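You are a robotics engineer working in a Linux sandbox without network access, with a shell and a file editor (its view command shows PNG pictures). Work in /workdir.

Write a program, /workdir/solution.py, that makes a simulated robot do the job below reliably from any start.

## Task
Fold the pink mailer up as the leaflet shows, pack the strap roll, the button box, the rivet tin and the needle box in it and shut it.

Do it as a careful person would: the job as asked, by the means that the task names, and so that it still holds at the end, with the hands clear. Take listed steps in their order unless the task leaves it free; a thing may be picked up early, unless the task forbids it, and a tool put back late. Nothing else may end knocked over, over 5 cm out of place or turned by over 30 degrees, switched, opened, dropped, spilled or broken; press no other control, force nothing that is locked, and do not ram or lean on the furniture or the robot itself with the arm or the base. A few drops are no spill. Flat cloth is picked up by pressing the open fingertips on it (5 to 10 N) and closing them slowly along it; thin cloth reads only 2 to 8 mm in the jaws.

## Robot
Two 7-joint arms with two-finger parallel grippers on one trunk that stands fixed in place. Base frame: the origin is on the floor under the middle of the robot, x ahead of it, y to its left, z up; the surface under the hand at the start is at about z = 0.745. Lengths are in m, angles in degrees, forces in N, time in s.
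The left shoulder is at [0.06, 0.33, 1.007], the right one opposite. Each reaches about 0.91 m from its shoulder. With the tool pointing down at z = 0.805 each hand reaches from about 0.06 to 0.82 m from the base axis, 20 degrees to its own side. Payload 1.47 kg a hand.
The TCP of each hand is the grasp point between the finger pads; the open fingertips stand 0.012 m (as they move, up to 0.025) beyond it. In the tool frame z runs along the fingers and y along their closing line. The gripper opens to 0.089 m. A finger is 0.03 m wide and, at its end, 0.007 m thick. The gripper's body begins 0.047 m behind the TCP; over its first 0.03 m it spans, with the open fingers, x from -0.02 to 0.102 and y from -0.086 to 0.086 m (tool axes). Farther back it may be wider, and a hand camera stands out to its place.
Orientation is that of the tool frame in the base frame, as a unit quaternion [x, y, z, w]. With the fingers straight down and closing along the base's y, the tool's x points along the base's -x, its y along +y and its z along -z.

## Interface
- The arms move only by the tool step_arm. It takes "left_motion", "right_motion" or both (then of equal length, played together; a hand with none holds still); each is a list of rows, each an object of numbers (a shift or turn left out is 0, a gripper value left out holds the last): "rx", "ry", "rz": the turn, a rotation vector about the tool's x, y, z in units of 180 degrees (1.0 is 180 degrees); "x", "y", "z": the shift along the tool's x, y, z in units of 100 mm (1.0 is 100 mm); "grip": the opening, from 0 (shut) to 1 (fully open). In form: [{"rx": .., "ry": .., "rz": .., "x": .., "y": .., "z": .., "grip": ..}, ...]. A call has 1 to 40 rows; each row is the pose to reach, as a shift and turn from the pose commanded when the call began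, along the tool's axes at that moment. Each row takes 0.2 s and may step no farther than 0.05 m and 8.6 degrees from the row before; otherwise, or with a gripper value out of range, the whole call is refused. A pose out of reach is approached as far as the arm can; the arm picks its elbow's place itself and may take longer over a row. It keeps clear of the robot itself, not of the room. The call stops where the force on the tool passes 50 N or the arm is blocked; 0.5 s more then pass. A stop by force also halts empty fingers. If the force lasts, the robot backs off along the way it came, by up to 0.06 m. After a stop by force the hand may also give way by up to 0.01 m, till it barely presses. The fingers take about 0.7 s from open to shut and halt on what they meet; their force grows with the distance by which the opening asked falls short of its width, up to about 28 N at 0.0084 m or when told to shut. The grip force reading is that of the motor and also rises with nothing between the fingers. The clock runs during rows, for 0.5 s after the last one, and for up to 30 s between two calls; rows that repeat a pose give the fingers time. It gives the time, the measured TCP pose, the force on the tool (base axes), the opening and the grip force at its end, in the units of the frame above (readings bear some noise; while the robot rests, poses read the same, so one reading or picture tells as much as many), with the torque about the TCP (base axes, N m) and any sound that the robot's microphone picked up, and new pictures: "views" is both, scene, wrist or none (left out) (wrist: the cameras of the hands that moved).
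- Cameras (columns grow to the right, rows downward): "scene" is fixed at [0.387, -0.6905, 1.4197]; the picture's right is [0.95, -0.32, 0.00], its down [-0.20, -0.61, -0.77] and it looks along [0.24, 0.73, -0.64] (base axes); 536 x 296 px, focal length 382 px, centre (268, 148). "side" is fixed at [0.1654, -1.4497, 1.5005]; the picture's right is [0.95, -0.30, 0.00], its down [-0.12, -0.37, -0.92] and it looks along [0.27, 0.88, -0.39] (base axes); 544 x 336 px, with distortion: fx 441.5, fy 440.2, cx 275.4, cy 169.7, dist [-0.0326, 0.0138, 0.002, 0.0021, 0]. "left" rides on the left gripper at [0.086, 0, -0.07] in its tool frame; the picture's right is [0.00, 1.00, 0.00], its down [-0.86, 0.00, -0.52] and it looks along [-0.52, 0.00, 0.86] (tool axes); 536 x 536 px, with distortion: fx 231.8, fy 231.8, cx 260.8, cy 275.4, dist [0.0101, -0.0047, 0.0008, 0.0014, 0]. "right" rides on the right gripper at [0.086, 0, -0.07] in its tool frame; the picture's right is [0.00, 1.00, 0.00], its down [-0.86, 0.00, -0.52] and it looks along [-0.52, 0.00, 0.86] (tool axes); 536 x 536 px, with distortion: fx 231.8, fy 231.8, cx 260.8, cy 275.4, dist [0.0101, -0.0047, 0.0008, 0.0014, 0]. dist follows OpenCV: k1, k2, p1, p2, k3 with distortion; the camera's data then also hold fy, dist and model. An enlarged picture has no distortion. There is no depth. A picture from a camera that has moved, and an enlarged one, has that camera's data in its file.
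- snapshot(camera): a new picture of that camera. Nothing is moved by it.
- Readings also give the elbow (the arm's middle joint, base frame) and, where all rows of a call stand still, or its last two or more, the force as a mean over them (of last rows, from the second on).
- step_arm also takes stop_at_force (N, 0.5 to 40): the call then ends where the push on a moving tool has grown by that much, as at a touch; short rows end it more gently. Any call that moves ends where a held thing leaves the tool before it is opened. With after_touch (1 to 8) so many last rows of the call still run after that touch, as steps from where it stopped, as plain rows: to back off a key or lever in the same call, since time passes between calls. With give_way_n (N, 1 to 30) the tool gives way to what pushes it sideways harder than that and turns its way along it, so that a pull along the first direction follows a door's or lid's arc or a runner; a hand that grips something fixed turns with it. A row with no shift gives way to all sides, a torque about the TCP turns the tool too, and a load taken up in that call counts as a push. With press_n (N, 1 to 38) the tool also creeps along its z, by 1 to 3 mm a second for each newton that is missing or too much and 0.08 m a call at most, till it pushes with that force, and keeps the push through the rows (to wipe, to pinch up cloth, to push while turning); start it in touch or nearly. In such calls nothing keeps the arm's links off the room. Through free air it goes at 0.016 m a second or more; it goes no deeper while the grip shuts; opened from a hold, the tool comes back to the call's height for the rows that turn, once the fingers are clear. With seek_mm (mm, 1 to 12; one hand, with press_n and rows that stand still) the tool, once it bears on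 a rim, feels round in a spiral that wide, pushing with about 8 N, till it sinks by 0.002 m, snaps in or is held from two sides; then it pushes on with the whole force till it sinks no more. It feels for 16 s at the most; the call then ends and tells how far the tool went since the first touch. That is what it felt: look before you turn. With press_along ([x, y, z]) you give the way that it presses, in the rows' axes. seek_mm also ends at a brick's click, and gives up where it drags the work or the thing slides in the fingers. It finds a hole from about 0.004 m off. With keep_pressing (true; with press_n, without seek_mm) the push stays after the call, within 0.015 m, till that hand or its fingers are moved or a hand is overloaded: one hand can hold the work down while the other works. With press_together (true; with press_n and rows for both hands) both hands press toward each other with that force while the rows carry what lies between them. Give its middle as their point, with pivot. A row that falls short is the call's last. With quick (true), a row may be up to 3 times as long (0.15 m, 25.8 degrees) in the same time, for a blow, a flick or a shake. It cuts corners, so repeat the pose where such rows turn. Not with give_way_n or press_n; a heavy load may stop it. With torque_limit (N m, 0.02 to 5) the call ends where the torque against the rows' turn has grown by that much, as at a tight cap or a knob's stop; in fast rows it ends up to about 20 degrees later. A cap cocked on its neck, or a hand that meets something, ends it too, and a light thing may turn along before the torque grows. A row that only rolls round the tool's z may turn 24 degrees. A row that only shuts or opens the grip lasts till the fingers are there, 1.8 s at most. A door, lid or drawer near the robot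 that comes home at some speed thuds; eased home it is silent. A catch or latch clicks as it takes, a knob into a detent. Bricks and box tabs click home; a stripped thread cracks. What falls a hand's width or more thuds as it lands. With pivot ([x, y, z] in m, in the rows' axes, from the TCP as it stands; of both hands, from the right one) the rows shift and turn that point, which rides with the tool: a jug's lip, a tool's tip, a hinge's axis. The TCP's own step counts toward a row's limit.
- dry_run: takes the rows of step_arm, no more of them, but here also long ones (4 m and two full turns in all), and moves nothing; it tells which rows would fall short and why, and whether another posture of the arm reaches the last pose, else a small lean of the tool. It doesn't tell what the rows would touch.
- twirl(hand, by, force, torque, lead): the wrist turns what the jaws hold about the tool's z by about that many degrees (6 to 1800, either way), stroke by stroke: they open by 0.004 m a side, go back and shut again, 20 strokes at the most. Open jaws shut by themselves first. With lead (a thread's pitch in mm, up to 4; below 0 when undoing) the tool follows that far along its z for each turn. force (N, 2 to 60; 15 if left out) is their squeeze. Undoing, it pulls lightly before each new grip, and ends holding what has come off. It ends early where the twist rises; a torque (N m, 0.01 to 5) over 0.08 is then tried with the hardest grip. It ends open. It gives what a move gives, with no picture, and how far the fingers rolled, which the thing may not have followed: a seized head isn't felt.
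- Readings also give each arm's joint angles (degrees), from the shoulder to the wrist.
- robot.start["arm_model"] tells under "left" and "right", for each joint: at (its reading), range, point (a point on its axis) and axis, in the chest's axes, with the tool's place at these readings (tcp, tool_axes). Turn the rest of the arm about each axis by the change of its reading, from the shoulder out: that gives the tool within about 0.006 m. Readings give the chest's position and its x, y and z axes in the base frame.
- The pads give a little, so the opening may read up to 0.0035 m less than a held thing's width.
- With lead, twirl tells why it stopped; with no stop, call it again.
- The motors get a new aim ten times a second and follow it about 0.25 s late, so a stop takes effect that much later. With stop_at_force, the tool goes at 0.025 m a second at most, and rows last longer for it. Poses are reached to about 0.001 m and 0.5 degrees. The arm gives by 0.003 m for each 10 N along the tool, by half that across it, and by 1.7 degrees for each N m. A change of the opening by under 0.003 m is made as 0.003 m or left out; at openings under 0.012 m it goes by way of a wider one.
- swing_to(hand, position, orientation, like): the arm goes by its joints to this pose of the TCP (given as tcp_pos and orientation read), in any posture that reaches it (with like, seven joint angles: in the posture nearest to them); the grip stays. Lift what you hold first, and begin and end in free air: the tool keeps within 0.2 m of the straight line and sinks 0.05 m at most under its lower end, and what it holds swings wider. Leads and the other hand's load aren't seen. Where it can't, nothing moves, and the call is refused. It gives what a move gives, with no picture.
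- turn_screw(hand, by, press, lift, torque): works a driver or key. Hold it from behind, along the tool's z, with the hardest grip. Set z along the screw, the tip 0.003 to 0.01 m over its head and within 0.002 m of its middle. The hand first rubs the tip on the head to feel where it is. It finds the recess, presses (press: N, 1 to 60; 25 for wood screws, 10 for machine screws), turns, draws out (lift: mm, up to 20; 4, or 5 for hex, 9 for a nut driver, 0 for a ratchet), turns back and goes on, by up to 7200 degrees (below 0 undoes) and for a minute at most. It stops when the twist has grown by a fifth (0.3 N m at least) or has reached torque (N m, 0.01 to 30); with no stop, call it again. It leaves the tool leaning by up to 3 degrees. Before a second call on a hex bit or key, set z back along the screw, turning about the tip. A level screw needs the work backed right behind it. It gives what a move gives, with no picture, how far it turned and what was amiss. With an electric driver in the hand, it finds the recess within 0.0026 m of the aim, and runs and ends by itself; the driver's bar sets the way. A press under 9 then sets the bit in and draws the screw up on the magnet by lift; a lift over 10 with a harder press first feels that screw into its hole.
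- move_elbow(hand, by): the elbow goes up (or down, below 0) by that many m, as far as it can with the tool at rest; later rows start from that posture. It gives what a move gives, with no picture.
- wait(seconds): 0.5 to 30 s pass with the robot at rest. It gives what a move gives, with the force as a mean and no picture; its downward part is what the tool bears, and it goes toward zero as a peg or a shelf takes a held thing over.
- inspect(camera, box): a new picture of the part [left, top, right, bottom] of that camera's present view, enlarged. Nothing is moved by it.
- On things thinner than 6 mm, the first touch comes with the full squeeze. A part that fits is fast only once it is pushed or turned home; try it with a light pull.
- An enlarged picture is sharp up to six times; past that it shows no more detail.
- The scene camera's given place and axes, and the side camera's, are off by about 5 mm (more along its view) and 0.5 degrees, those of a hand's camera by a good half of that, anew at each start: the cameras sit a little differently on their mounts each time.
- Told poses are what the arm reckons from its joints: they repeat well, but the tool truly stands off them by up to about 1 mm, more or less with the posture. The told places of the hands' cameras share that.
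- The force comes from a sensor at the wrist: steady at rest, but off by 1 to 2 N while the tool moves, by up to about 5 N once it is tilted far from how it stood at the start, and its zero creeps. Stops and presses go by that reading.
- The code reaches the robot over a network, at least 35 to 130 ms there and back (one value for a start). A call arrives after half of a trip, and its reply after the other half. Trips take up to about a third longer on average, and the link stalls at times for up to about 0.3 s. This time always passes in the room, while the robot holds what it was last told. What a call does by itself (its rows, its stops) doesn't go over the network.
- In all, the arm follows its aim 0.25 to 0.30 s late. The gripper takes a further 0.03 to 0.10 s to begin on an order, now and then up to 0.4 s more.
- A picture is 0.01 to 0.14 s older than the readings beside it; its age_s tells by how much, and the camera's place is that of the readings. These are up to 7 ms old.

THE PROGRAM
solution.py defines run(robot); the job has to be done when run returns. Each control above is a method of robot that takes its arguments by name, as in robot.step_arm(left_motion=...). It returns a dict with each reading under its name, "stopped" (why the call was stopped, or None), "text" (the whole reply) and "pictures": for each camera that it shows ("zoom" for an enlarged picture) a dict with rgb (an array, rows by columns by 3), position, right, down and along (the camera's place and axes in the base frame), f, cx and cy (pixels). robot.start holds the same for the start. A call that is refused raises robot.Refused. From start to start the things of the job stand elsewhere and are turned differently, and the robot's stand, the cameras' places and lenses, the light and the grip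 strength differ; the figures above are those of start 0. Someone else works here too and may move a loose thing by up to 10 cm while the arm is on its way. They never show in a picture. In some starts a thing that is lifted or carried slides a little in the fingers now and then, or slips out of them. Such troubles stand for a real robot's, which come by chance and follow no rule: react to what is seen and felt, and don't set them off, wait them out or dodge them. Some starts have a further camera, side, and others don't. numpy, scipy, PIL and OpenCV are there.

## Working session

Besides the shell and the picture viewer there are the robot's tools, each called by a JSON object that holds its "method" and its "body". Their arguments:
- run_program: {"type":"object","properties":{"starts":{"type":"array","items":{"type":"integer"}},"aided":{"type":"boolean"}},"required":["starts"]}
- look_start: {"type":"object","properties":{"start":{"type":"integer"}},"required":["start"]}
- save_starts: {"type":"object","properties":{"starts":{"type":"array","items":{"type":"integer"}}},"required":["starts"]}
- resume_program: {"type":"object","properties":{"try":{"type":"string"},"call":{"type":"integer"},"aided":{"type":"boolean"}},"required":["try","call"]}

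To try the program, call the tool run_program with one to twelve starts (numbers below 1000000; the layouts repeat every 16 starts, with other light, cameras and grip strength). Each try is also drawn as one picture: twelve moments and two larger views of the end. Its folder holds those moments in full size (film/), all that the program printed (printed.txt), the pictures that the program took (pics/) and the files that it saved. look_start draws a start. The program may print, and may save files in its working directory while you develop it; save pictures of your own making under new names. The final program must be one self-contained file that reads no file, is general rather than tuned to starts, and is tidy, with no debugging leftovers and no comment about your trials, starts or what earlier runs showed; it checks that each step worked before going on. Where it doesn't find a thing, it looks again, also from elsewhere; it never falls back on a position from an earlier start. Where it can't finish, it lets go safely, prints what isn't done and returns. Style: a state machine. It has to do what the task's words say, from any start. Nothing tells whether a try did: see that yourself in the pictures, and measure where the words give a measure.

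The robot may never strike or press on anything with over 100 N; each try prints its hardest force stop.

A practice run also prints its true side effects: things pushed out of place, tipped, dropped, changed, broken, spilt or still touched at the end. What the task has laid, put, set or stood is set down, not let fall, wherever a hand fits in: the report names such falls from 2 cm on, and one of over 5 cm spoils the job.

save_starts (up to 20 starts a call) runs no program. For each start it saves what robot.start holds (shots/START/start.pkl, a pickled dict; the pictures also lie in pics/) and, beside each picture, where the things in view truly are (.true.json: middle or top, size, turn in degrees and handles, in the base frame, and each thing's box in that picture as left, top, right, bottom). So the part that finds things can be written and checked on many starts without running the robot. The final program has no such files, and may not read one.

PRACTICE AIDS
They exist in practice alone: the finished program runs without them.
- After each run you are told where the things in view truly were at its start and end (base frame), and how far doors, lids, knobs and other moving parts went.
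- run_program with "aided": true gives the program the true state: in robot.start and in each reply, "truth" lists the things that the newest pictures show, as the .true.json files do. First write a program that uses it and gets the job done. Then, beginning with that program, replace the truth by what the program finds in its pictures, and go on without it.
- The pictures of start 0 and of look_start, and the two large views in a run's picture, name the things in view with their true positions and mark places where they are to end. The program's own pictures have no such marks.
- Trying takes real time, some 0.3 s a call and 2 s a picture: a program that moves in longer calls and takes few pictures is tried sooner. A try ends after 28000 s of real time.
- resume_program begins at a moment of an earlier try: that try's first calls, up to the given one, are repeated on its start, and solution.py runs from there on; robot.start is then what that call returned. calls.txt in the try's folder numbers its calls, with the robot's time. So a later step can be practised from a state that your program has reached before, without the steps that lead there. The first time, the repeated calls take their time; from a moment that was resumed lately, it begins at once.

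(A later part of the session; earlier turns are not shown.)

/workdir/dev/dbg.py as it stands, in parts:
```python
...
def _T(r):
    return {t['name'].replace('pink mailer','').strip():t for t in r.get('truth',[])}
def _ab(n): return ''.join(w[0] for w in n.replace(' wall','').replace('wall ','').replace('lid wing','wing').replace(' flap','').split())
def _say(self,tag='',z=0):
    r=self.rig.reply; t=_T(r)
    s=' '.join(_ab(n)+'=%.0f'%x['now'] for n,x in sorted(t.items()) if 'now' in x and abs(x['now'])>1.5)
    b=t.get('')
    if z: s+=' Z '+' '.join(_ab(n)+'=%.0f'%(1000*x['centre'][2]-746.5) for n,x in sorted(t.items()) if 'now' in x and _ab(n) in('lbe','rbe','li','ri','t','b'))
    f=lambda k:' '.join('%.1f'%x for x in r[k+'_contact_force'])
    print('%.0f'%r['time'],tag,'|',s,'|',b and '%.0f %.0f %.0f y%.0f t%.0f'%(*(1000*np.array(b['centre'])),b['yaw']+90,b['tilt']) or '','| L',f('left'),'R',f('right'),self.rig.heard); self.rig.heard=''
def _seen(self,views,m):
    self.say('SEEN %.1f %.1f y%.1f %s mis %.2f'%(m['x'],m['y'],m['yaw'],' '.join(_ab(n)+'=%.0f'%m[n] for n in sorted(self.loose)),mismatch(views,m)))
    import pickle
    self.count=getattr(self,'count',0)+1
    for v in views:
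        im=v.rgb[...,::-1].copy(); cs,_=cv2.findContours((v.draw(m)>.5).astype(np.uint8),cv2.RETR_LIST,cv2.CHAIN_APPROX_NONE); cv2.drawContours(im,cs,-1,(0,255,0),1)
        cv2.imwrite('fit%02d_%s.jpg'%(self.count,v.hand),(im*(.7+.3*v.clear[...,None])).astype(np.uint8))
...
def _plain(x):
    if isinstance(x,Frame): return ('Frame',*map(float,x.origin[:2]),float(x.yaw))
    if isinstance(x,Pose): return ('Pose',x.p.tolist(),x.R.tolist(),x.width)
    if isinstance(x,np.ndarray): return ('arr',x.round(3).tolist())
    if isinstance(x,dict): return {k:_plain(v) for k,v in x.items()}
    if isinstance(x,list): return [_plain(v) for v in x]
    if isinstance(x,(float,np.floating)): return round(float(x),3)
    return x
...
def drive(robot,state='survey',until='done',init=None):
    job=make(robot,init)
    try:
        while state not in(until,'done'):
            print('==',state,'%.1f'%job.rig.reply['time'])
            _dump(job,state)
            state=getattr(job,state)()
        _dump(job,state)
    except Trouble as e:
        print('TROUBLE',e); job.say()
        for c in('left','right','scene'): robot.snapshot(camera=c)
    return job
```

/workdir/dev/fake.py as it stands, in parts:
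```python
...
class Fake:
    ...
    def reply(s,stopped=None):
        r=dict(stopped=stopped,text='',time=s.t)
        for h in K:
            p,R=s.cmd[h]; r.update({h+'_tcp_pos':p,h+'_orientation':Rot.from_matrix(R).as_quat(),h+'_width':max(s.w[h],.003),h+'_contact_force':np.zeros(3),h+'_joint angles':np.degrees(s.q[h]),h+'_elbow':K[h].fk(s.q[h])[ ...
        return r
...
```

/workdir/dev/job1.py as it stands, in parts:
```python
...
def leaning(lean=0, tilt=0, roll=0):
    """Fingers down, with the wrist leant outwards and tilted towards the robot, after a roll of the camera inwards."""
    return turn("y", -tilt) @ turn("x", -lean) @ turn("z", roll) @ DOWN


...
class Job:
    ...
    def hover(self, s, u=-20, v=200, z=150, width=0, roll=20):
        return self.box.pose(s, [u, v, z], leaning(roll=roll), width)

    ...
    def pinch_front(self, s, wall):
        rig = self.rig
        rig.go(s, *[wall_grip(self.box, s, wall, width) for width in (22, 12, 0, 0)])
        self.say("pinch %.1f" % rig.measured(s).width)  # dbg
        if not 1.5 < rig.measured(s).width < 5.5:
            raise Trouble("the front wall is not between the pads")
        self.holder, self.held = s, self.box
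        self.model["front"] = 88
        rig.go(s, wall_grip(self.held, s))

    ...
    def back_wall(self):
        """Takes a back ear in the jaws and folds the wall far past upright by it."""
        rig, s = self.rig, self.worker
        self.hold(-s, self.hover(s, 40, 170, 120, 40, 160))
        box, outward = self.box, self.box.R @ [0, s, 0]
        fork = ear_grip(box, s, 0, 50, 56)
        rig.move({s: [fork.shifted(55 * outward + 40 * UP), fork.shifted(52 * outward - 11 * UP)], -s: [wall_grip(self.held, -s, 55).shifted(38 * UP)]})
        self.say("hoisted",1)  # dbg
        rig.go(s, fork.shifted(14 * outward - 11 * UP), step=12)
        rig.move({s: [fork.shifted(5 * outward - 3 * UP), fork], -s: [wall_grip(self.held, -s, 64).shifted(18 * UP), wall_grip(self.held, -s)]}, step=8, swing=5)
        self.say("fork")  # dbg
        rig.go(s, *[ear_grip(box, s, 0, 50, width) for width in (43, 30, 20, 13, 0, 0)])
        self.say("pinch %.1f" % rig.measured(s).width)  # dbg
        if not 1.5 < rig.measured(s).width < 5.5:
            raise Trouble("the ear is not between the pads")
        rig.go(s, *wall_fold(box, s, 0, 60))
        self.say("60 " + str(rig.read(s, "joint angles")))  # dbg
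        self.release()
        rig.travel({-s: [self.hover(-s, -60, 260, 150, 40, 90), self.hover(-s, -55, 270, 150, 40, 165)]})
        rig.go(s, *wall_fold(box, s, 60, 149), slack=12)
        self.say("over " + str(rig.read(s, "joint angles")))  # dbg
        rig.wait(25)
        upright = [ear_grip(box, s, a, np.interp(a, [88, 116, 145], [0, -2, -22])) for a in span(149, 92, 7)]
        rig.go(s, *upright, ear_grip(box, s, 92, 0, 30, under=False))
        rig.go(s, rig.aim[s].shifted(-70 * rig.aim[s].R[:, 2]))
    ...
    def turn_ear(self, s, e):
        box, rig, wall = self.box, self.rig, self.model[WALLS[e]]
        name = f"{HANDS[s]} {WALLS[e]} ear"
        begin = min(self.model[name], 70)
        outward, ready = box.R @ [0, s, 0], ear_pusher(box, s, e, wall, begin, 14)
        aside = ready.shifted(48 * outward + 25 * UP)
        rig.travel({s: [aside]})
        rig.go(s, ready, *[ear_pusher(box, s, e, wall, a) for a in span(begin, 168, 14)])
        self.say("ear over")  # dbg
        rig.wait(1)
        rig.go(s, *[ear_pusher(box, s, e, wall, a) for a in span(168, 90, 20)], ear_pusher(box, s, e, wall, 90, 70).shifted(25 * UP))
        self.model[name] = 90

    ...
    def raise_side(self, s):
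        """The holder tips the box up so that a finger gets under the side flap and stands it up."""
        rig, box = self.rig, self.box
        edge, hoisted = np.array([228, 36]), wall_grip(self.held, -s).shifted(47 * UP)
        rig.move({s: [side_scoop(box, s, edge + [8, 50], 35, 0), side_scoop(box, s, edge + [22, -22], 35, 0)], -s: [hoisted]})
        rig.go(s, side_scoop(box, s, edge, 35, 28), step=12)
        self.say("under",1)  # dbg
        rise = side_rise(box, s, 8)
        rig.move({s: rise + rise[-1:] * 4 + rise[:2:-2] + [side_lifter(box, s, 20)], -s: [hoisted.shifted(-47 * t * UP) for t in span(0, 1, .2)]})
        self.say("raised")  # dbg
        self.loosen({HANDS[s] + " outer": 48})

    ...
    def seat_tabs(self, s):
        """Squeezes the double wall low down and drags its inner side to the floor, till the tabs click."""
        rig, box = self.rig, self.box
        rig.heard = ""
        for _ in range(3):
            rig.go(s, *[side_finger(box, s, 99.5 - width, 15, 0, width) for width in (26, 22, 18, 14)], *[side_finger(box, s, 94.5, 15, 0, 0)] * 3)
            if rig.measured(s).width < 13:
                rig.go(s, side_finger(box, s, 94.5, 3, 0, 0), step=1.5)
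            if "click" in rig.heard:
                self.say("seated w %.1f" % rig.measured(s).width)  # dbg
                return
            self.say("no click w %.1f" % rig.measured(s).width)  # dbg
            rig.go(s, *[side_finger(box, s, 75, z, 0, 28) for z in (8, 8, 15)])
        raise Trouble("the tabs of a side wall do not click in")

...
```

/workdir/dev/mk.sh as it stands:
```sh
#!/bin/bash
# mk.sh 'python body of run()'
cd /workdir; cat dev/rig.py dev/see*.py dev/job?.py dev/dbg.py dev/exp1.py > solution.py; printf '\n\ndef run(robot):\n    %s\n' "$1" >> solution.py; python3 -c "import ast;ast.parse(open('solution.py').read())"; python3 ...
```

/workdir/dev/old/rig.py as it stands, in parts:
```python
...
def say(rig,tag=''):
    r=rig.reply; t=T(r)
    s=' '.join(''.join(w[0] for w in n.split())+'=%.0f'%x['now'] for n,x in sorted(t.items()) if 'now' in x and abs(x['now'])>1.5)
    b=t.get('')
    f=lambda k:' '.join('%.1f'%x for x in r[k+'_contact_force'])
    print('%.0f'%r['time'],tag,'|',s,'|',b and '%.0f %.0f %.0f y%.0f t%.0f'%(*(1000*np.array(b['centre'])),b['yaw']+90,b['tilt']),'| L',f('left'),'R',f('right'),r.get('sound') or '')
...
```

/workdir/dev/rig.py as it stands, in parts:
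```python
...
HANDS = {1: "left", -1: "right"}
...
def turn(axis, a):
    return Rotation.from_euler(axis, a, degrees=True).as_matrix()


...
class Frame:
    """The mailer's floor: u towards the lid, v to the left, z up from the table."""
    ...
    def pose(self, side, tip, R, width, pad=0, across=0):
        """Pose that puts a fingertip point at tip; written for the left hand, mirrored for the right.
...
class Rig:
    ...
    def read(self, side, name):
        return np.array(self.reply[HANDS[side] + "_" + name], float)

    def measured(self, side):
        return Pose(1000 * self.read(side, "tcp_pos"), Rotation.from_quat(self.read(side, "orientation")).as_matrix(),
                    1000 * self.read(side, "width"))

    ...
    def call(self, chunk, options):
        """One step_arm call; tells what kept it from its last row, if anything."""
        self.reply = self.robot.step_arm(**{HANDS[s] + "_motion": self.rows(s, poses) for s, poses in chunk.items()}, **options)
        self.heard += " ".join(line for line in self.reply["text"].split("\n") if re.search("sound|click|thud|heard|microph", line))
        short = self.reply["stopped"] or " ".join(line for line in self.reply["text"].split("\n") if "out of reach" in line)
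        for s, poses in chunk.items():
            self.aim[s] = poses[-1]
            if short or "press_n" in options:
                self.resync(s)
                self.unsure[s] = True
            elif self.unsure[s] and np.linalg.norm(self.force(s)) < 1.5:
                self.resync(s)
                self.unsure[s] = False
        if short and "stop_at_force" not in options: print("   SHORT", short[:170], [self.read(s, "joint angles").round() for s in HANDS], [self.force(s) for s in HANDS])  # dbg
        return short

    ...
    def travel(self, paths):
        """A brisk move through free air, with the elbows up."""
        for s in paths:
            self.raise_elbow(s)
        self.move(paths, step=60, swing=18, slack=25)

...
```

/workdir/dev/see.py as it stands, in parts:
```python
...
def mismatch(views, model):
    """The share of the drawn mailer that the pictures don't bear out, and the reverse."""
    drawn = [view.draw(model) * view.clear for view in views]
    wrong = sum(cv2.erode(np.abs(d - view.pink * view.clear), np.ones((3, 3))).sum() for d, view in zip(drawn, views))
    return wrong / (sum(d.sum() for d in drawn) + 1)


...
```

View /tmp/m.png

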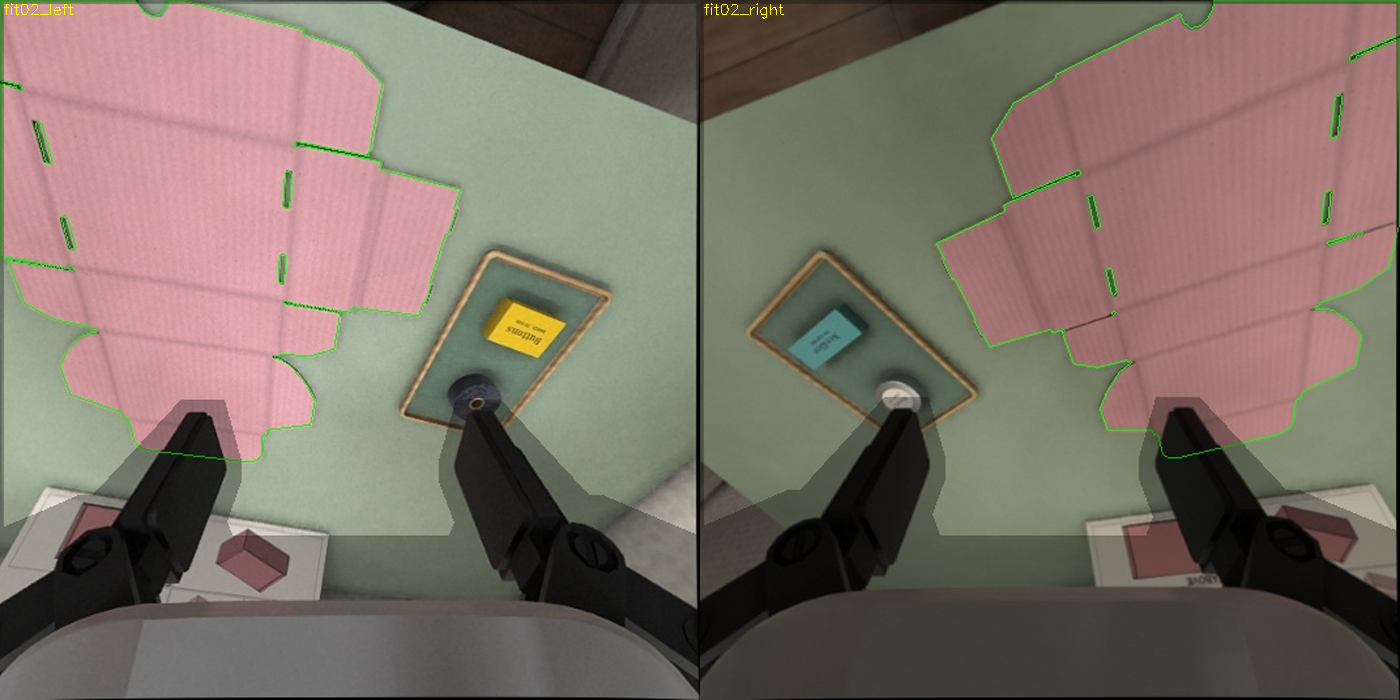

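```bash
cd /workdir
cat > dev/exp1.py <<'E'

def exp(robot):
    import pickle
    T=dict(_T(robot.start)); job=drive(robot,until='pack'); rig=job.rig; out=[]
    job.mark('end')
    rig.travel({s:[job.hover(s,-55,260,150,88.8,120)] for s in HANDS})
    for names in (('button box','needle box'),('strap roll','rivet tin')):
        rig.travel({s:[Frame(*(1000*np.array(T[n]['centre'][:2])),0).pose(s,[0,0,110],turn('z',70)@leaning(0,18 if 'box' not in n else 0,0),76)]*2 for s,n in zip(HANDS,names)})
        for s in HANDS:
            r=robot.snapshot(camera=HANDS[s]); out.append((s,r['pictures'][HANDS[s]],_plain(rig.measured(s)),r['truth']))
    pickle.dump((out,_plain(job.model),_plain(job.tables)),open('close.pkl','wb'))
E
sed -i 's/^        if short and "stop_at_force" not in options: print/        if short and "stop_at_force" not in options and "left the" not in short: print/' dev/rig.py
python3 - <<'E'
p='/workdir/dev/job1.py'; s=open(p).read()
import re
for tag in ('"88"','"hoisted",1','"fork"','"off"','"ear over"','"under",1','"raised"','"pinch %.1f" % rig.measured(s).width','"60 " + str(rig.read(s, "joint angles"))'):
    s=s.replace('        self.say(%s)  # dbg\n'%tag,'')
open(p,'w').write(s)
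p='/workdir/dev/dbg.py'; s=open(p).read()
s=s.replace("""    self.say('SEEN %.1f %.1f y%.1f %s mis %.2f'%(m['x'],m['y'],m['yaw'],' '.join(_ab(n)+'=%.0f'%m[n] for n in sorted(self.loose)),mismatch(views,m)))""","""    self.say('SEEN %.1f %.1f y%.1f %s mis %.2f'%(m['x'],m['y'],m['yaw'],' '.join(_ab(n)+'=%.0f'%m[n] for n in sorted(self.loose)),mismatch(views,m)),log=True)""")
s=s.replace("def _say(self,tag='',z=0):","def _say(self,tag='',z=0,log=False):")
s=s.replace("""    print('%.0f'%r['time'],tag,'|',s,'|',b and '%.0f %.0f %.0f y%.0f t%.0f'%(*(1000*np.array(b['centre'])),b['yaw']+90,b['tilt']) or '','| L',f('left'),'R',f('right'),self.rig.heard); self.rig.heard=''""","""    print('%.0f'%r['time'],tag,'|',s,'|',b and '%.0f %.0f %.0f y%.0f t%.0f'%(*(1000*np.array(b['centre'])),b['yaw']+90,b['tilt']) or '','| L',f('left'),'R',f('right'),self.rig.heard[getattr(self,'told',0):],file=open('log.txt','a')); self.told=len(self.rig.heard)""")
s=s.replace("print('==',state,'%.1f'%job.rig.reply['time'])","print('==',state,'%.1f'%job.rig.reply['time'],file=open('log.txt','a'))")
open(p,'w').write(s)
p='/workdir/dev/job1.py'; s=open(p).read()
s=s.replace('''        rig.heard = ""
''','''        clicks = rig.heard.count("click")
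''').replace('if "click" in rig.heard:','if rig.heard.count("click") > clicks:')
open(p,'w').write(s)
E
dev/mk.sh "exp(robot)"
```

```text
(no output)
```

{"method": "run_program", "body": {"starts": [5,6,14], "aided": true}}

```text
start 5: the program ran to its end; ended at 238 s after 121 calls; force stops 0; side effects: none; picture: runs/052_start5/film.png
truly, at the start (base frame, m): pink mailer middle [0.588, 0.014, 0.746], turned -92.0 degrees; strap roll middle [0.653, 0.358, 0.76], turned -108.0 degrees; pink mailer inside top [0.592, 0.014, 0.748], turned -92.0 degrees; button box middle [0.569, 0.39, 0.759], turned -113.0 degrees; rivet tin middle [0.634, -0.345, 0.759], turned -98.0 degrees; needle box middle [0.546, -0.328, 0.758], turned -104.0 degrees; pink mailer right front ear middle [0.492, -0.105, 0.746], turned to -0.0 degrees (shut 90.0, open 0.0); pink mailer right wall top middle [0.582, -0.151, 0.746], turned to 0.0 degrees (shut 90.0, open 0.0); pink mailer right inner wall middle [0.581, -0.185, 0.746], turned to 0.0 degrees (shut 90.0, open 0.0); pink mailer right outer wall middle [0.583, -0.116, 0.746], turned to 0.0 degrees (shut 90.0, open 0.0); pink mailer front wall middle [0.495, 0.017, 0.746], turned to 0.0 degrees (shut 90.0, open 0.0); notions tray middle [0.59, -0.337, 0.75], turned -101.0 degrees; pink mailer right back ear middle [0.675, -0.112, 0.746], turned to 0.0 degrees (shut 90.0, open 0.0); pink mailer back wall middle [0.681, 0.01, 0.746], turned to -0.0 degrees (shut 90.0, open 0.0); pink mailer left front ear middle [0.501, 0.139, 0.746], turned to -0.0 degrees (shut 90.0, open 0.0); pink mailer left outer wall middle [0.592, 0.144, 0.746], turned to 0.0 degrees (shut 90.0, open 0.0)
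truly, at the end (base frame, m): pink mailer middle [0.473, 0.057, 0.746], turned -90.0 degrees; strap roll middle [0.653, 0.358, 0.76], turned -108.0 degrees; pink mailer inside top [0.477, 0.057, 0.748], turned -90.0 degrees; button box middle [0.569, 0.39, 0.759], turned -113.0 degrees; rivet tin middle [0.634, -0.345, 0.759], turned -98.0 degrees; needle box middle [0.546, -0.328, 0.758], turned -104.0 degrees; notions tray middle [0.59, -0.337, 0.75], turned -101.0 degrees; trim tray middle [0.611, 0.374, 0.75], turned -110.0 degrees; pink mailer left lid wing middle [0.547, 0.167, 0.87], turned to 1.4 degrees (shut 90.0, open 0.0); pink mailer left back ear middle [0.51, 0.152, 0.78], turned to 89.5 degrees (shut 90.0, open 0.0); pink mailer left wall top middle [0.473, 0.152, 0.81], turned to 75.5 degrees (shut 90.0, open 0.0); pink mailer left outer wall middle [0.473, 0.155, 0.778], turned to 89.7 degrees (shut 90.0, open 0.0); pink mailer right inner wall middle [0.472, -0.142, 0.747], turned to 0.0 degrees (shut 90.0, open 0.0); pink mailer left inner wall middle [0.473, 0.148, 0.78], turned to 103.7 degrees (shut 90.0, open 0.0); pink mailer right lid wing middle [0.547, -0.054, 0.87], turned to 0.0 degrees (shut 90.0, open 0.0); pink mailer right wall top middle [0.472, -0.108, 0.747], turned to 0.1 degrees (shut 90.0, open 0.0)
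truly, parts that move: pink mailer right front ear turns from 90 (shut) to 0 (open) degrees: -0 at the start, -0 to 163.2 on the way, 90.8 at the end; pink mailer right wall top turns from 90 (shut) to 0 (open) degrees: 0 at the start, 0 to 0.1 on the way, 0.1 at the end; pink mailer right inner wall turns from 90 (shut) to 0 (open) degrees: 0 at the start, 0 to 0 on the way, 0 at the end; pink mailer right outer wall turns from 90 (shut) to 0 (open) degrees: 0 at the start, 0 to 1.9 on the way, 0.2 at the end; pink mailer front wall turns from 90 (shut) to 0 (open) degrees: 0 at the start, 0 to 133.9 on the way, 87.8 at the end; pink mailer right back ear turns from 90 (shut) to 0 (open) degrees: 0 at the start, -23.7 to 151.4 on the way, 82.4 at the end; pink mailer back wall turns from 90 (shut) to 0 (open) degrees: -0 at the start, -0 to 146.4 on the way, 84.5 at the end; pink mailer left front ear turns from 90 (shut) to 0 (open) degrees: -0 at the start, -0 to 164 on the way, 89.5 at the end
   goal [495.          16.66170023 745.        ] 399.0
TROUBLE the tabs of a side wall do not click in

start 6: the program ran to its end; ended at 28 s after 25 calls; force stops 0; side effects: none; picture: runs/052_start6/film.png
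truly, at the start (base frame, m): pink mailer middle [0.579, -0.148, 0.746], turned -99.0 degrees; strap roll middle [0.643, 0.185, 0.76], turned -94.0 degrees; pink mailer inside top [0.583, -0.148, 0.748], turned -99.0 degrees; button box middle [0.554, 0.195, 0.759], turned -100.0 degrees; rivet tin middle [0.635, -0.505, 0.759], turned -113.0 degrees; needle box middle [0.555, -0.466, 0.758], turned -119.0 degrees; pink mailer right front ear middle [0.469, -0.254, 0.746], turned to -0.0 degrees (shut 90.0, open 0.0); pink mailer left front ear middle [0.508, -0.012, 0.746], turned to -0.0 degrees (shut 90.0, open 0.0); pink mailer left inner wall middle [0.61, 0.049, 0.746], turned to 0.0 degrees (shut 90.0, open 0.0); pink mailer right wall top middle [0.553, -0.31, 0.746], turned to 0.0 degrees (shut 90.0, open 0.0); pink mailer right outer wall middle [0.558, -0.276, 0.746], turned to 0.0 degrees (shut 90.0, open 0.0); trim tray middle [0.598, 0.19, 0.75], turned -97.0 degrees; pink mailer right inner wall middle [0.547, -0.344, 0.746], turned to 0.0 degrees (shut 90.0, open 0.0); pink mailer left wall top middle [0.605, 0.015, 0.746], turned to 0.0 degrees (shut 90.0, open 0.0); pink mailer front wall middle [0.487, -0.133, 0.746], turned to 0.0 degrees (shut 90.0, open 0.0); pink mailer left outer wall middle [0.599, -0.019, 0.746], turned to 0.0 degrees (shut 90.0, open 0.0)
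truly, at the end (base frame, m): pink mailer middle [0.565, -0.157, 0.746], turned -98.0 degrees; strap roll middle [0.643, 0.185, 0.76], turned -94.0 degrees; pink mailer inside top [0.569, -0.158, 0.748], turned -98.0 degrees; button box middle [0.554, 0.195, 0.759], turned -100.0 degrees; rivet tin middle [0.635, -0.506, 0.759], turned -112.0 degrees; needle box middle [0.554, -0.468, 0.758], turned -118.0 degrees; notions tray middle [0.594, -0.488, 0.75], turned -115.0 degrees; trim tray middle [0.598, 0.19, 0.75], turned -97.0 degrees; pink mailer left inner wall middle [0.595, 0.04, 0.747], turned to 0.0 degrees (shut 90.0, open 0.0); pink mailer right inner wall middle [0.536, -0.354, 0.747], turned to 0.0 degrees (shut 90.0, open 0.0); pink mailer left wall top middle [0.59, 0.006, 0.747], turned to 0.1 degrees (shut 90.0, open 0.0); pink mailer right wall top middle [0.541, -0.32, 0.747], turned to 0.1 degrees (shut 90.0, open 0.0); pink mailer right back ear middle [0.638, -0.292, 0.747], turned to 0.0 degrees (shut 90.0, open 0.0); pink mailer left outer wall middle [0.584, -0.029, 0.747], turned to 0.5 degrees (shut 90.0, open 0.0); pink mailer right lid wing middle [0.732, -0.294, 0.747], turned to -0.0 degrees (shut 90.0, open 0.0); pink mailer right outer wall middle [0.546, -0.286, 0.747], turned to 0.2 degrees (shut 90.0, open 0.0)
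truly, parts that move: pink mailer right front ear turns from 90 (shut) to 0 (open) degrees: -0 at the start, -0 to 0.1 on the way, 0.1 at the end; pink mailer left front ear turns from 90 (shut) to 0 (open) degrees: -0 at the start, -0 to 0.3 on the way, 0.3 at the end; pink mailer left inner wall turns from 90 (shut) to 0 (open) degrees: 0 at the start, 0 to 0 on the way, 0 at the end; pink mailer right wall top turns from 90 (shut) to 0 (open) degrees: 0 at the start, 0 to 0.1 on the way, 0.1 at the end; pink mailer right outer wall turns from 90 (shut) to 0 (open) degrees: 0 at the start, 0 to 0.2 on the way, 0.2 at the end; pink mailer right inner wall turns from 90 (shut) to 0 (open) degrees: 0 at the start, 0 to 0 on the way, 0 at the end; pink mailer left wall top turns from 90 (shut) to 0 (open) degrees: 0 at the start, 0 to 0.1 on the way, 0.1 at the end; pink mailer front wall turns from 90 (shut) to 0 (open) degrees: 0 at the start, 0 to 0 on the way, -0 at the end
   goal [ 495.         -130.16757869  745.        ] 399.0
TROUBLE the front wall's edge was not felt

start 14: the program ran to its end; ended at 276 s after 141 calls; force stops 0; side effects: none; picture: runs/052_start14/film.png
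truly, at the start (base frame, m): pink mailer middle [0.564, 0.084, 0.746], turned -67.0 degrees; strap roll middle [0.64, 0.409, 0.76], turned -82.0 degrees; pink mailer inside top [0.567, 0.086, 0.748], turned -67.0 degrees; button box middle [0.55, 0.4, 0.759], turned -87.0 degrees; rivet tin middle [0.636, -0.301, 0.759], turned -104.0 degrees; needle box middle [0.549, -0.275, 0.758], turned -109.0 degrees; pink mailer left inner wall middle [0.487, 0.268, 0.746], turned to 0.0 degrees (shut 90.0, open 0.0); pink mailer left wall top middle [0.5, 0.236, 0.746], turned to 0.0 degrees (shut 90.0, open 0.0); pink mailer left outer wall middle [0.514, 0.204, 0.746], turned to 0.0 degrees (shut 90.0, open 0.0); pink mailer left front ear middle [0.432, 0.162, 0.746], turned to -0.0 degrees (shut 90.0, open 0.0); pink mailer right front ear middle [0.526, -0.064, 0.746], turned to -0.0 degrees (shut 90.0, open 0.0); pink mailer left back ear middle [0.601, 0.232, 0.746], turned to 0.0 degrees (shut 90.0, open 0.0); trim tray middle [0.595, 0.405, 0.75], turned -85.0 degrees; pink mailer front wall middle [0.478, 0.048, 0.746], turned to 0.0 degrees (shut 90.0, open 0.0); pink mailer right wall top middle [0.627, -0.068, 0.746], turned to 0.0 degrees (shut 90.0, open 0.0); pink mailer right outer wall middle [0.614, -0.036, 0.746], turned to 0.0 degrees (shut 90.0, open 0.0)
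truly, at the end (base frame, m): pink mailer middle [0.489, 0.067, 0.746], turned -95.0 degrees; strap roll middle [0.64, 0.409, 0.76], turned -82.0 degrees; pink mailer inside top [0.493, 0.067, 0.748], turned -95.0 degrees; button box middle [0.55, 0.4, 0.759], turned -87.0 degrees; rivet tin middle [0.636, -0.301, 0.759], turned -104.0 degrees; needle box middle [0.549, -0.275, 0.758], turned -109.0 degrees; notions tray middle [0.592, -0.288, 0.75], turned -106.0 degrees; trim tray middle [0.595, 0.405, 0.75], turned -85.0 degrees; pink mailer left lid wing middle [0.561, 0.172, 0.87], turned to 0.1 degrees (shut 90.0, open 0.0); pink mailer right lid wing middle [0.541, -0.048, 0.87], turned to 1.3 degrees (shut 90.0, open 0.0); pink mailer left back ear middle [0.532, 0.159, 0.777], turned to 89.5 degrees (shut 90.0, open 0.0); pink mailer left wall top middle [0.497, 0.162, 0.81], turned to 89.4 degrees (shut 90.0, open 0.0); pink mailer left outer wall middle [0.497, 0.165, 0.778], turned to 89.6 degrees (shut 90.0, open 0.0); pink mailer left inner wall middle [0.497, 0.158, 0.779], turned to 89.9 degrees (shut 90.0, open 0.0); pink mailer right back ear middle [0.515, -0.03, 0.777], turned to 89.5 degrees (shut 90.0, open 0.0); pink mailer left front ear middle [0.463, 0.165, 0.777], turned to 89.5 degrees (shut 90.0, open 0.0)
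truly, parts that move: pink mailer left inner wall turns from 90 (shut) to 0 (open) degrees: 0 at the start, 0 to 109 on the way, 89.9 at the end; pink mailer left wall top turns from 90 (shut) to 0 (open) degrees: 0 at the start, 0 to 99.3 on the way, 89.4 at the end; pink mailer left outer wall turns from 90 (shut) to 0 (open) degrees: 0 at the start, 0 to 90.4 on the way, 89.6 at the end; pink mailer left front ear turns from 90 (shut) to 0 (open) degrees: -0 at the start, -0 to 164.9 on the way, 89.5 at the end; pink mailer right front ear turns from 90 (shut) to 0 (open) degrees: -0 at the start, -0 to 165.6 on the way, 89.5 at the end; pink mailer left back ear turns from 90 (shut) to 0 (open) degrees: 0 at the start, -23.9 to 152.7 on the way, 89.5 at the end; pink mailer front wall turns from 90 (shut) to 0 (open) degrees: 0 at the start, 0 to 133.7 on the way, 88.9 at the end; pink mailer right wall top turns from 90 (shut) to 0 (open) degrees: 0 at the start, 0 to 89.3 on the way, 86.8 at the end
   goal [495.          60.50264652 745.        ] 399.0
```

```bash
cd /workdir; ls; ls dev; wc -l dev/*.py; cat dev/mk.sh
```

```text
dev
pics
runs
shots
solution.py
start0
base.py
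cam.py
clear.py
dbg.py
exp1.py
fake.py
fakehooks.py
fall.sh
ikwall.py
ikwall2.py
job1.py
kin.py
mk.sh
mont.py
off.py
old
res.py
rig.py
see.py
sk1.py
sk2.py
sk3.py
t1.py
t2.py
t3.py
t4.py
t5.py
t6.py
   54 dev/base.py
   16 dev/cam.py
   62 dev/clear.py
   67 dev/dbg.py
   11 dev/exp1.py
   86 dev/fake.py
    1 dev/fakehooks.py
   28 dev/ikwall.py
   21 dev/ikwall2.py
  400 dev/job1.py
   41 dev/kin.py
   18 dev/mont.py
   20 dev/off.py
    9 dev/res.py
  194 dev/rig.py
  279 dev/see.py
   70 dev/sk1.py
   18 dev/sk2.py
   35 dev/sk3.py
   26 dev/t1.py
   70 dev/t2.py
   32 dev/t3.py
    2 dev/t4.py
   13 dev/t5.py
    8 dev/t6.py
 1581 total
#!/bin/bash
# mk.sh 'python body of run()'
cd /workdir; cat dev/rig.py dev/see*.py dev/job?.py dev/dbg.py dev/exp1.py > solution.py; printf '\n\ndef run(robot):\n    %s\n' "$1" >> solution.py; python3 -c "import ast;ast.parse(open('solution.py').read())"; python3 -m pyflakes solution.py 2>/dev/null | head
```

```bash
cd /workdir; cat dev/rig.py
```

```text
import re

import numpy as np
import cv2
from scipy.spatial.transform import Rotation

# Lengths are in mm and angles in degrees unless a name says otherwise.
HANDS = {1: "left", -1: "right"}
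DOWN = np.diag([-1.0, 1.0, -1.0])       # fingers down, closing along v, camera towards the robot
HALF_TURN = np.diag([-1.0, -1.0, 1.0])
UP = np.array([0.0, 0.0, 1.0])
JAW = 88.8
TABLE = 745.0
CARD = 3.0
ELBOW_UP = [20, 0, 0, 120, 0, 65, -140]  # joint angles of an easy posture over the table


def sin(a):
    return np.sin(np.radians(a))


def cos(a):
    return np.cos(np.radians(a))


def turn(axis, a):
    return Rotation.from_euler(axis, a, degrees=True).as_matrix()


def span(a, b, step):
    """Evenly spaced values after a, up to and including b."""
    return np.linspace(a, b, int(np.ceil(abs(b - a) / step - 1e-6)) + 1)[1:]


def tip_length(width):
    """How far the fingertips stand beyond the TCP at this opening."""
    return np.interp(width / JAW, [0, .1, .2, .35, .5, .62, .75, .88, 1], [24.1, 24.8, 25.1, 24.9, 23.7, 22.1, 19.6, 16.4, 12.3])


class Pose:
    """TCP place and axes in the base frame, and the opening."""

    def __init__(self, p, R, width):
        self.p, self.R, self.width = np.array(p, float), R, float(width)

    def shifted(self, d, width=None):
        return Pose(self.p + d, self.R, self.width if width is None else width)

    def toward(self, other, t):
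        rotvec = Rotation.from_matrix(self.R.T @ other.R).as_rotvec()
        return Pose(self.p + t * (other.p - self.p), self.R @ Rotation.from_rotvec(t * rotvec).as_matrix(),
                    self.width + t * (other.width - self.width))

    def angle_to(self, other):
        return np.degrees(Rotation.from_matrix(self.R.T @ other.R).magnitude())


class Frame:
    """The mailer's floor: u towards the lid, v to the left, z up from the table."""

    def __init__(self, x, y, yaw, z=TABLE):
        self.origin, self.yaw, self.R = np.array([x, y, z], float), yaw, turn("z", yaw)

    def point(self, p, side=1):
        return self.origin + (np.asarray(p, float) * [1, side, 1]) @ self.R.T

    def local(self, p, side=1):
        return ((np.asarray(p, float) - self.origin) @ self.R) * [1, side, 1]

    def pose(self, side, tip, R, width, pad=0, across=0):
        """Pose that puts a fingertip point at tip; written for the left hand, mirrored for the right.

        pad is +1 or -1 for the end of that finger's pad and 0 for the point between the two."""
        mirror = np.diag([1.0, side, 1.0])
        tcp = np.asarray(tip, float) - R @ [across, pad * width / 2, tip_length(width)]
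        return Pose(self.point(tcp, side), self.R @ mirror @ R @ mirror, width)


class Trouble(Exception):
    """A step did not turn out as it should."""


class Rig:
    """Turns lists of poses into step_arm rows and keeps track of what was commanded."""

    def __init__(self, robot):
        self.robot = robot
        self.reply = robot.start
        self.aim = {s: self.measured(s) for s in HANDS}
        self.unsure = {s: False for s in HANDS}
        self.heard = ""
        self.shoulder = 1000 * np.add(robot.start["arm_model"]["left"]["point"][0], robot.start["chest position"])

    def read(self, side, name):
        return np.array(self.reply[HANDS[side] + "_" + name], float)

    def measured(self, side):
        return Pose(1000 * self.read(side, "tcp_pos"), Rotation.from_quat(self.read(side, "orientation")).as_matrix(),
                    1000 * self.read(side, "width"))

    def force(self, side):
        return self.read(side, "contact_force")

    def resync(self, side):
        now = self.measured(side)
        self.aim[side] = Pose(now.p, now.R, self.aim[side].width)

    def dense(self, side, waypoints, step, swing):
        poses, last = [], self.aim[side]
        for goal in waypoints:
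            count = max(1, np.linalg.norm(goal.p - last.p) / step, last.angle_to(goal) / swing)
            poses += [last.toward(goal, t) for t in span(0, 1, 1 / np.ceil(count))]
            last = goal
        return poses

    def rows(self, side, poses):
        start, rows = self.aim[side], []
        for pose in poses:
            shift = start.R.T @ (pose.p - start.p) / 100
            rotvec = Rotation.from_matrix(start.R.T @ pose.R).as_rotvec() / np.pi
            values = [*shift, *rotvec, np.clip(pose.width / JAW, 0, 1)]
            rows.append(dict(zip(("x", "y", "z", "rx", "ry", "rz", "grip"), map(float, values))))
        return rows

    def call(self, chunk, options):
        """One step_arm call; tells what kept it from its last row, if anything."""
        self.reply = self.robot.step_arm(**{HANDS[s] + "_motion": self.rows(s, poses) for s, poses in chunk.items()}, **options)
        self.heard += " ".join(line for line in self.reply["text"].split("\n") if re.search("sound|click|thud|heard|microph", line))
        short = self.reply["stopped"] or " ".join(line for line in self.reply["text"].split("\n") if "out of reach" in line)
        for s, poses in chunk.items():
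            self.aim[s] = poses[-1]
            if short or "press_n" in options:
                self.resync(s)
                self.unsure[s] = True
            elif self.unsure[s] and np.linalg.norm(self.force(s)) < 1.5:
                self.resync(s)
                self.unsure[s] = False
        if short and "stop_at_force" not in options and "left the" not in short: print("   SHORT", short[:170], [self.read(s, "joint angles").round() for s in HANDS], [self.force(s) for s in HANDS])  # dbg
        return short

    def raise_elbow(self, side):
        """Raises an elbow that has sagged to either side, since a wall may stand close by."""
        shoulder = self.shoulder * [1, side, 1]
        way = (self.aim[side].p - 260 * self.aim[side].R[:, 2] - shoulder)[:2]
        if abs(np.linalg.det([way / np.linalg.norm(way), (1000 * self.read(side, "elbow") - shoulder)[:2]])) > 35:
            self.reply = self.robot.move_elbow(hand=HANDS[side], by=.3)

    def swing(self, side, pose):
        self.reply = self.robot.swing_to(hand=HANDS[side], position=(pose.p / 1000).tolist(),
                                         orientation=Rotation.from_matrix(pose.R).as_quat().tolist(), like=ELBOW_UP)
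        self.resync(side)

    def plan(self, paths, step, swing):
        todo = {s: self.dense(s, way, step, swing) for s, way in paths.items()}
        length = max(map(len, todo.values()))
        return {s: poses + poses[-1:] * (length - len(poses)) for s, poses in todo.items()}, length

    def move(self, paths, step=45, swing=8.3, slack=6, **options):
        """Plays {side: waypoints}. With stop_at_force it tells whether something was touched."""
        if swing > 8.6:
            options["quick"] = True
        for _ in range(12):
            todo, length = self.plan(paths, step, swing)
            done = 40
            short = self.call({s: poses[:done] for s, poses in todo.items()}, options)
            if "as much as was asked" in short:
                return True
            if "passed its limit" in short or "blocked" in short:
                raise Trouble("a hand ran into something")
            if "left the tool" in short:
                done = int(re.search(r"row (\d+)", short).group(1)) - 1
            if done >= length:
                if short and any(np.linalg.norm(self.aim[s].p - poses[-1].p) > slack or self.aim[s].angle_to(poses[-1]) > 1.5 * slack
                                 for s, poses in todo.items()):
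                    raise Trouble("a pose is out of reach")
                return False
            paths = {s: poses[done:] for s, poses in todo.items()}
        raise Trouble("a move kept being stopped")

    def go(self, side, *waypoints, **options):
        return self.move({side: waypoints}, **options)

    def travel(self, paths):
        """A brisk move through free air, with the elbows up."""
        for s in paths:
            self.raise_elbow(s)
        self.move(paths, step=60, swing=18, slack=25)

    def press(self, side, direction, newtons, waypoints, **options):
        along = [float(x) for x in self.aim[side].R.T @ direction]
        self.go(side, *waypoints, press_n=newtons, press_along=along, slack=np.inf, **options)

    def wait(self, seconds):
        self.reply = self.robot.wait(seconds=seconds)
```

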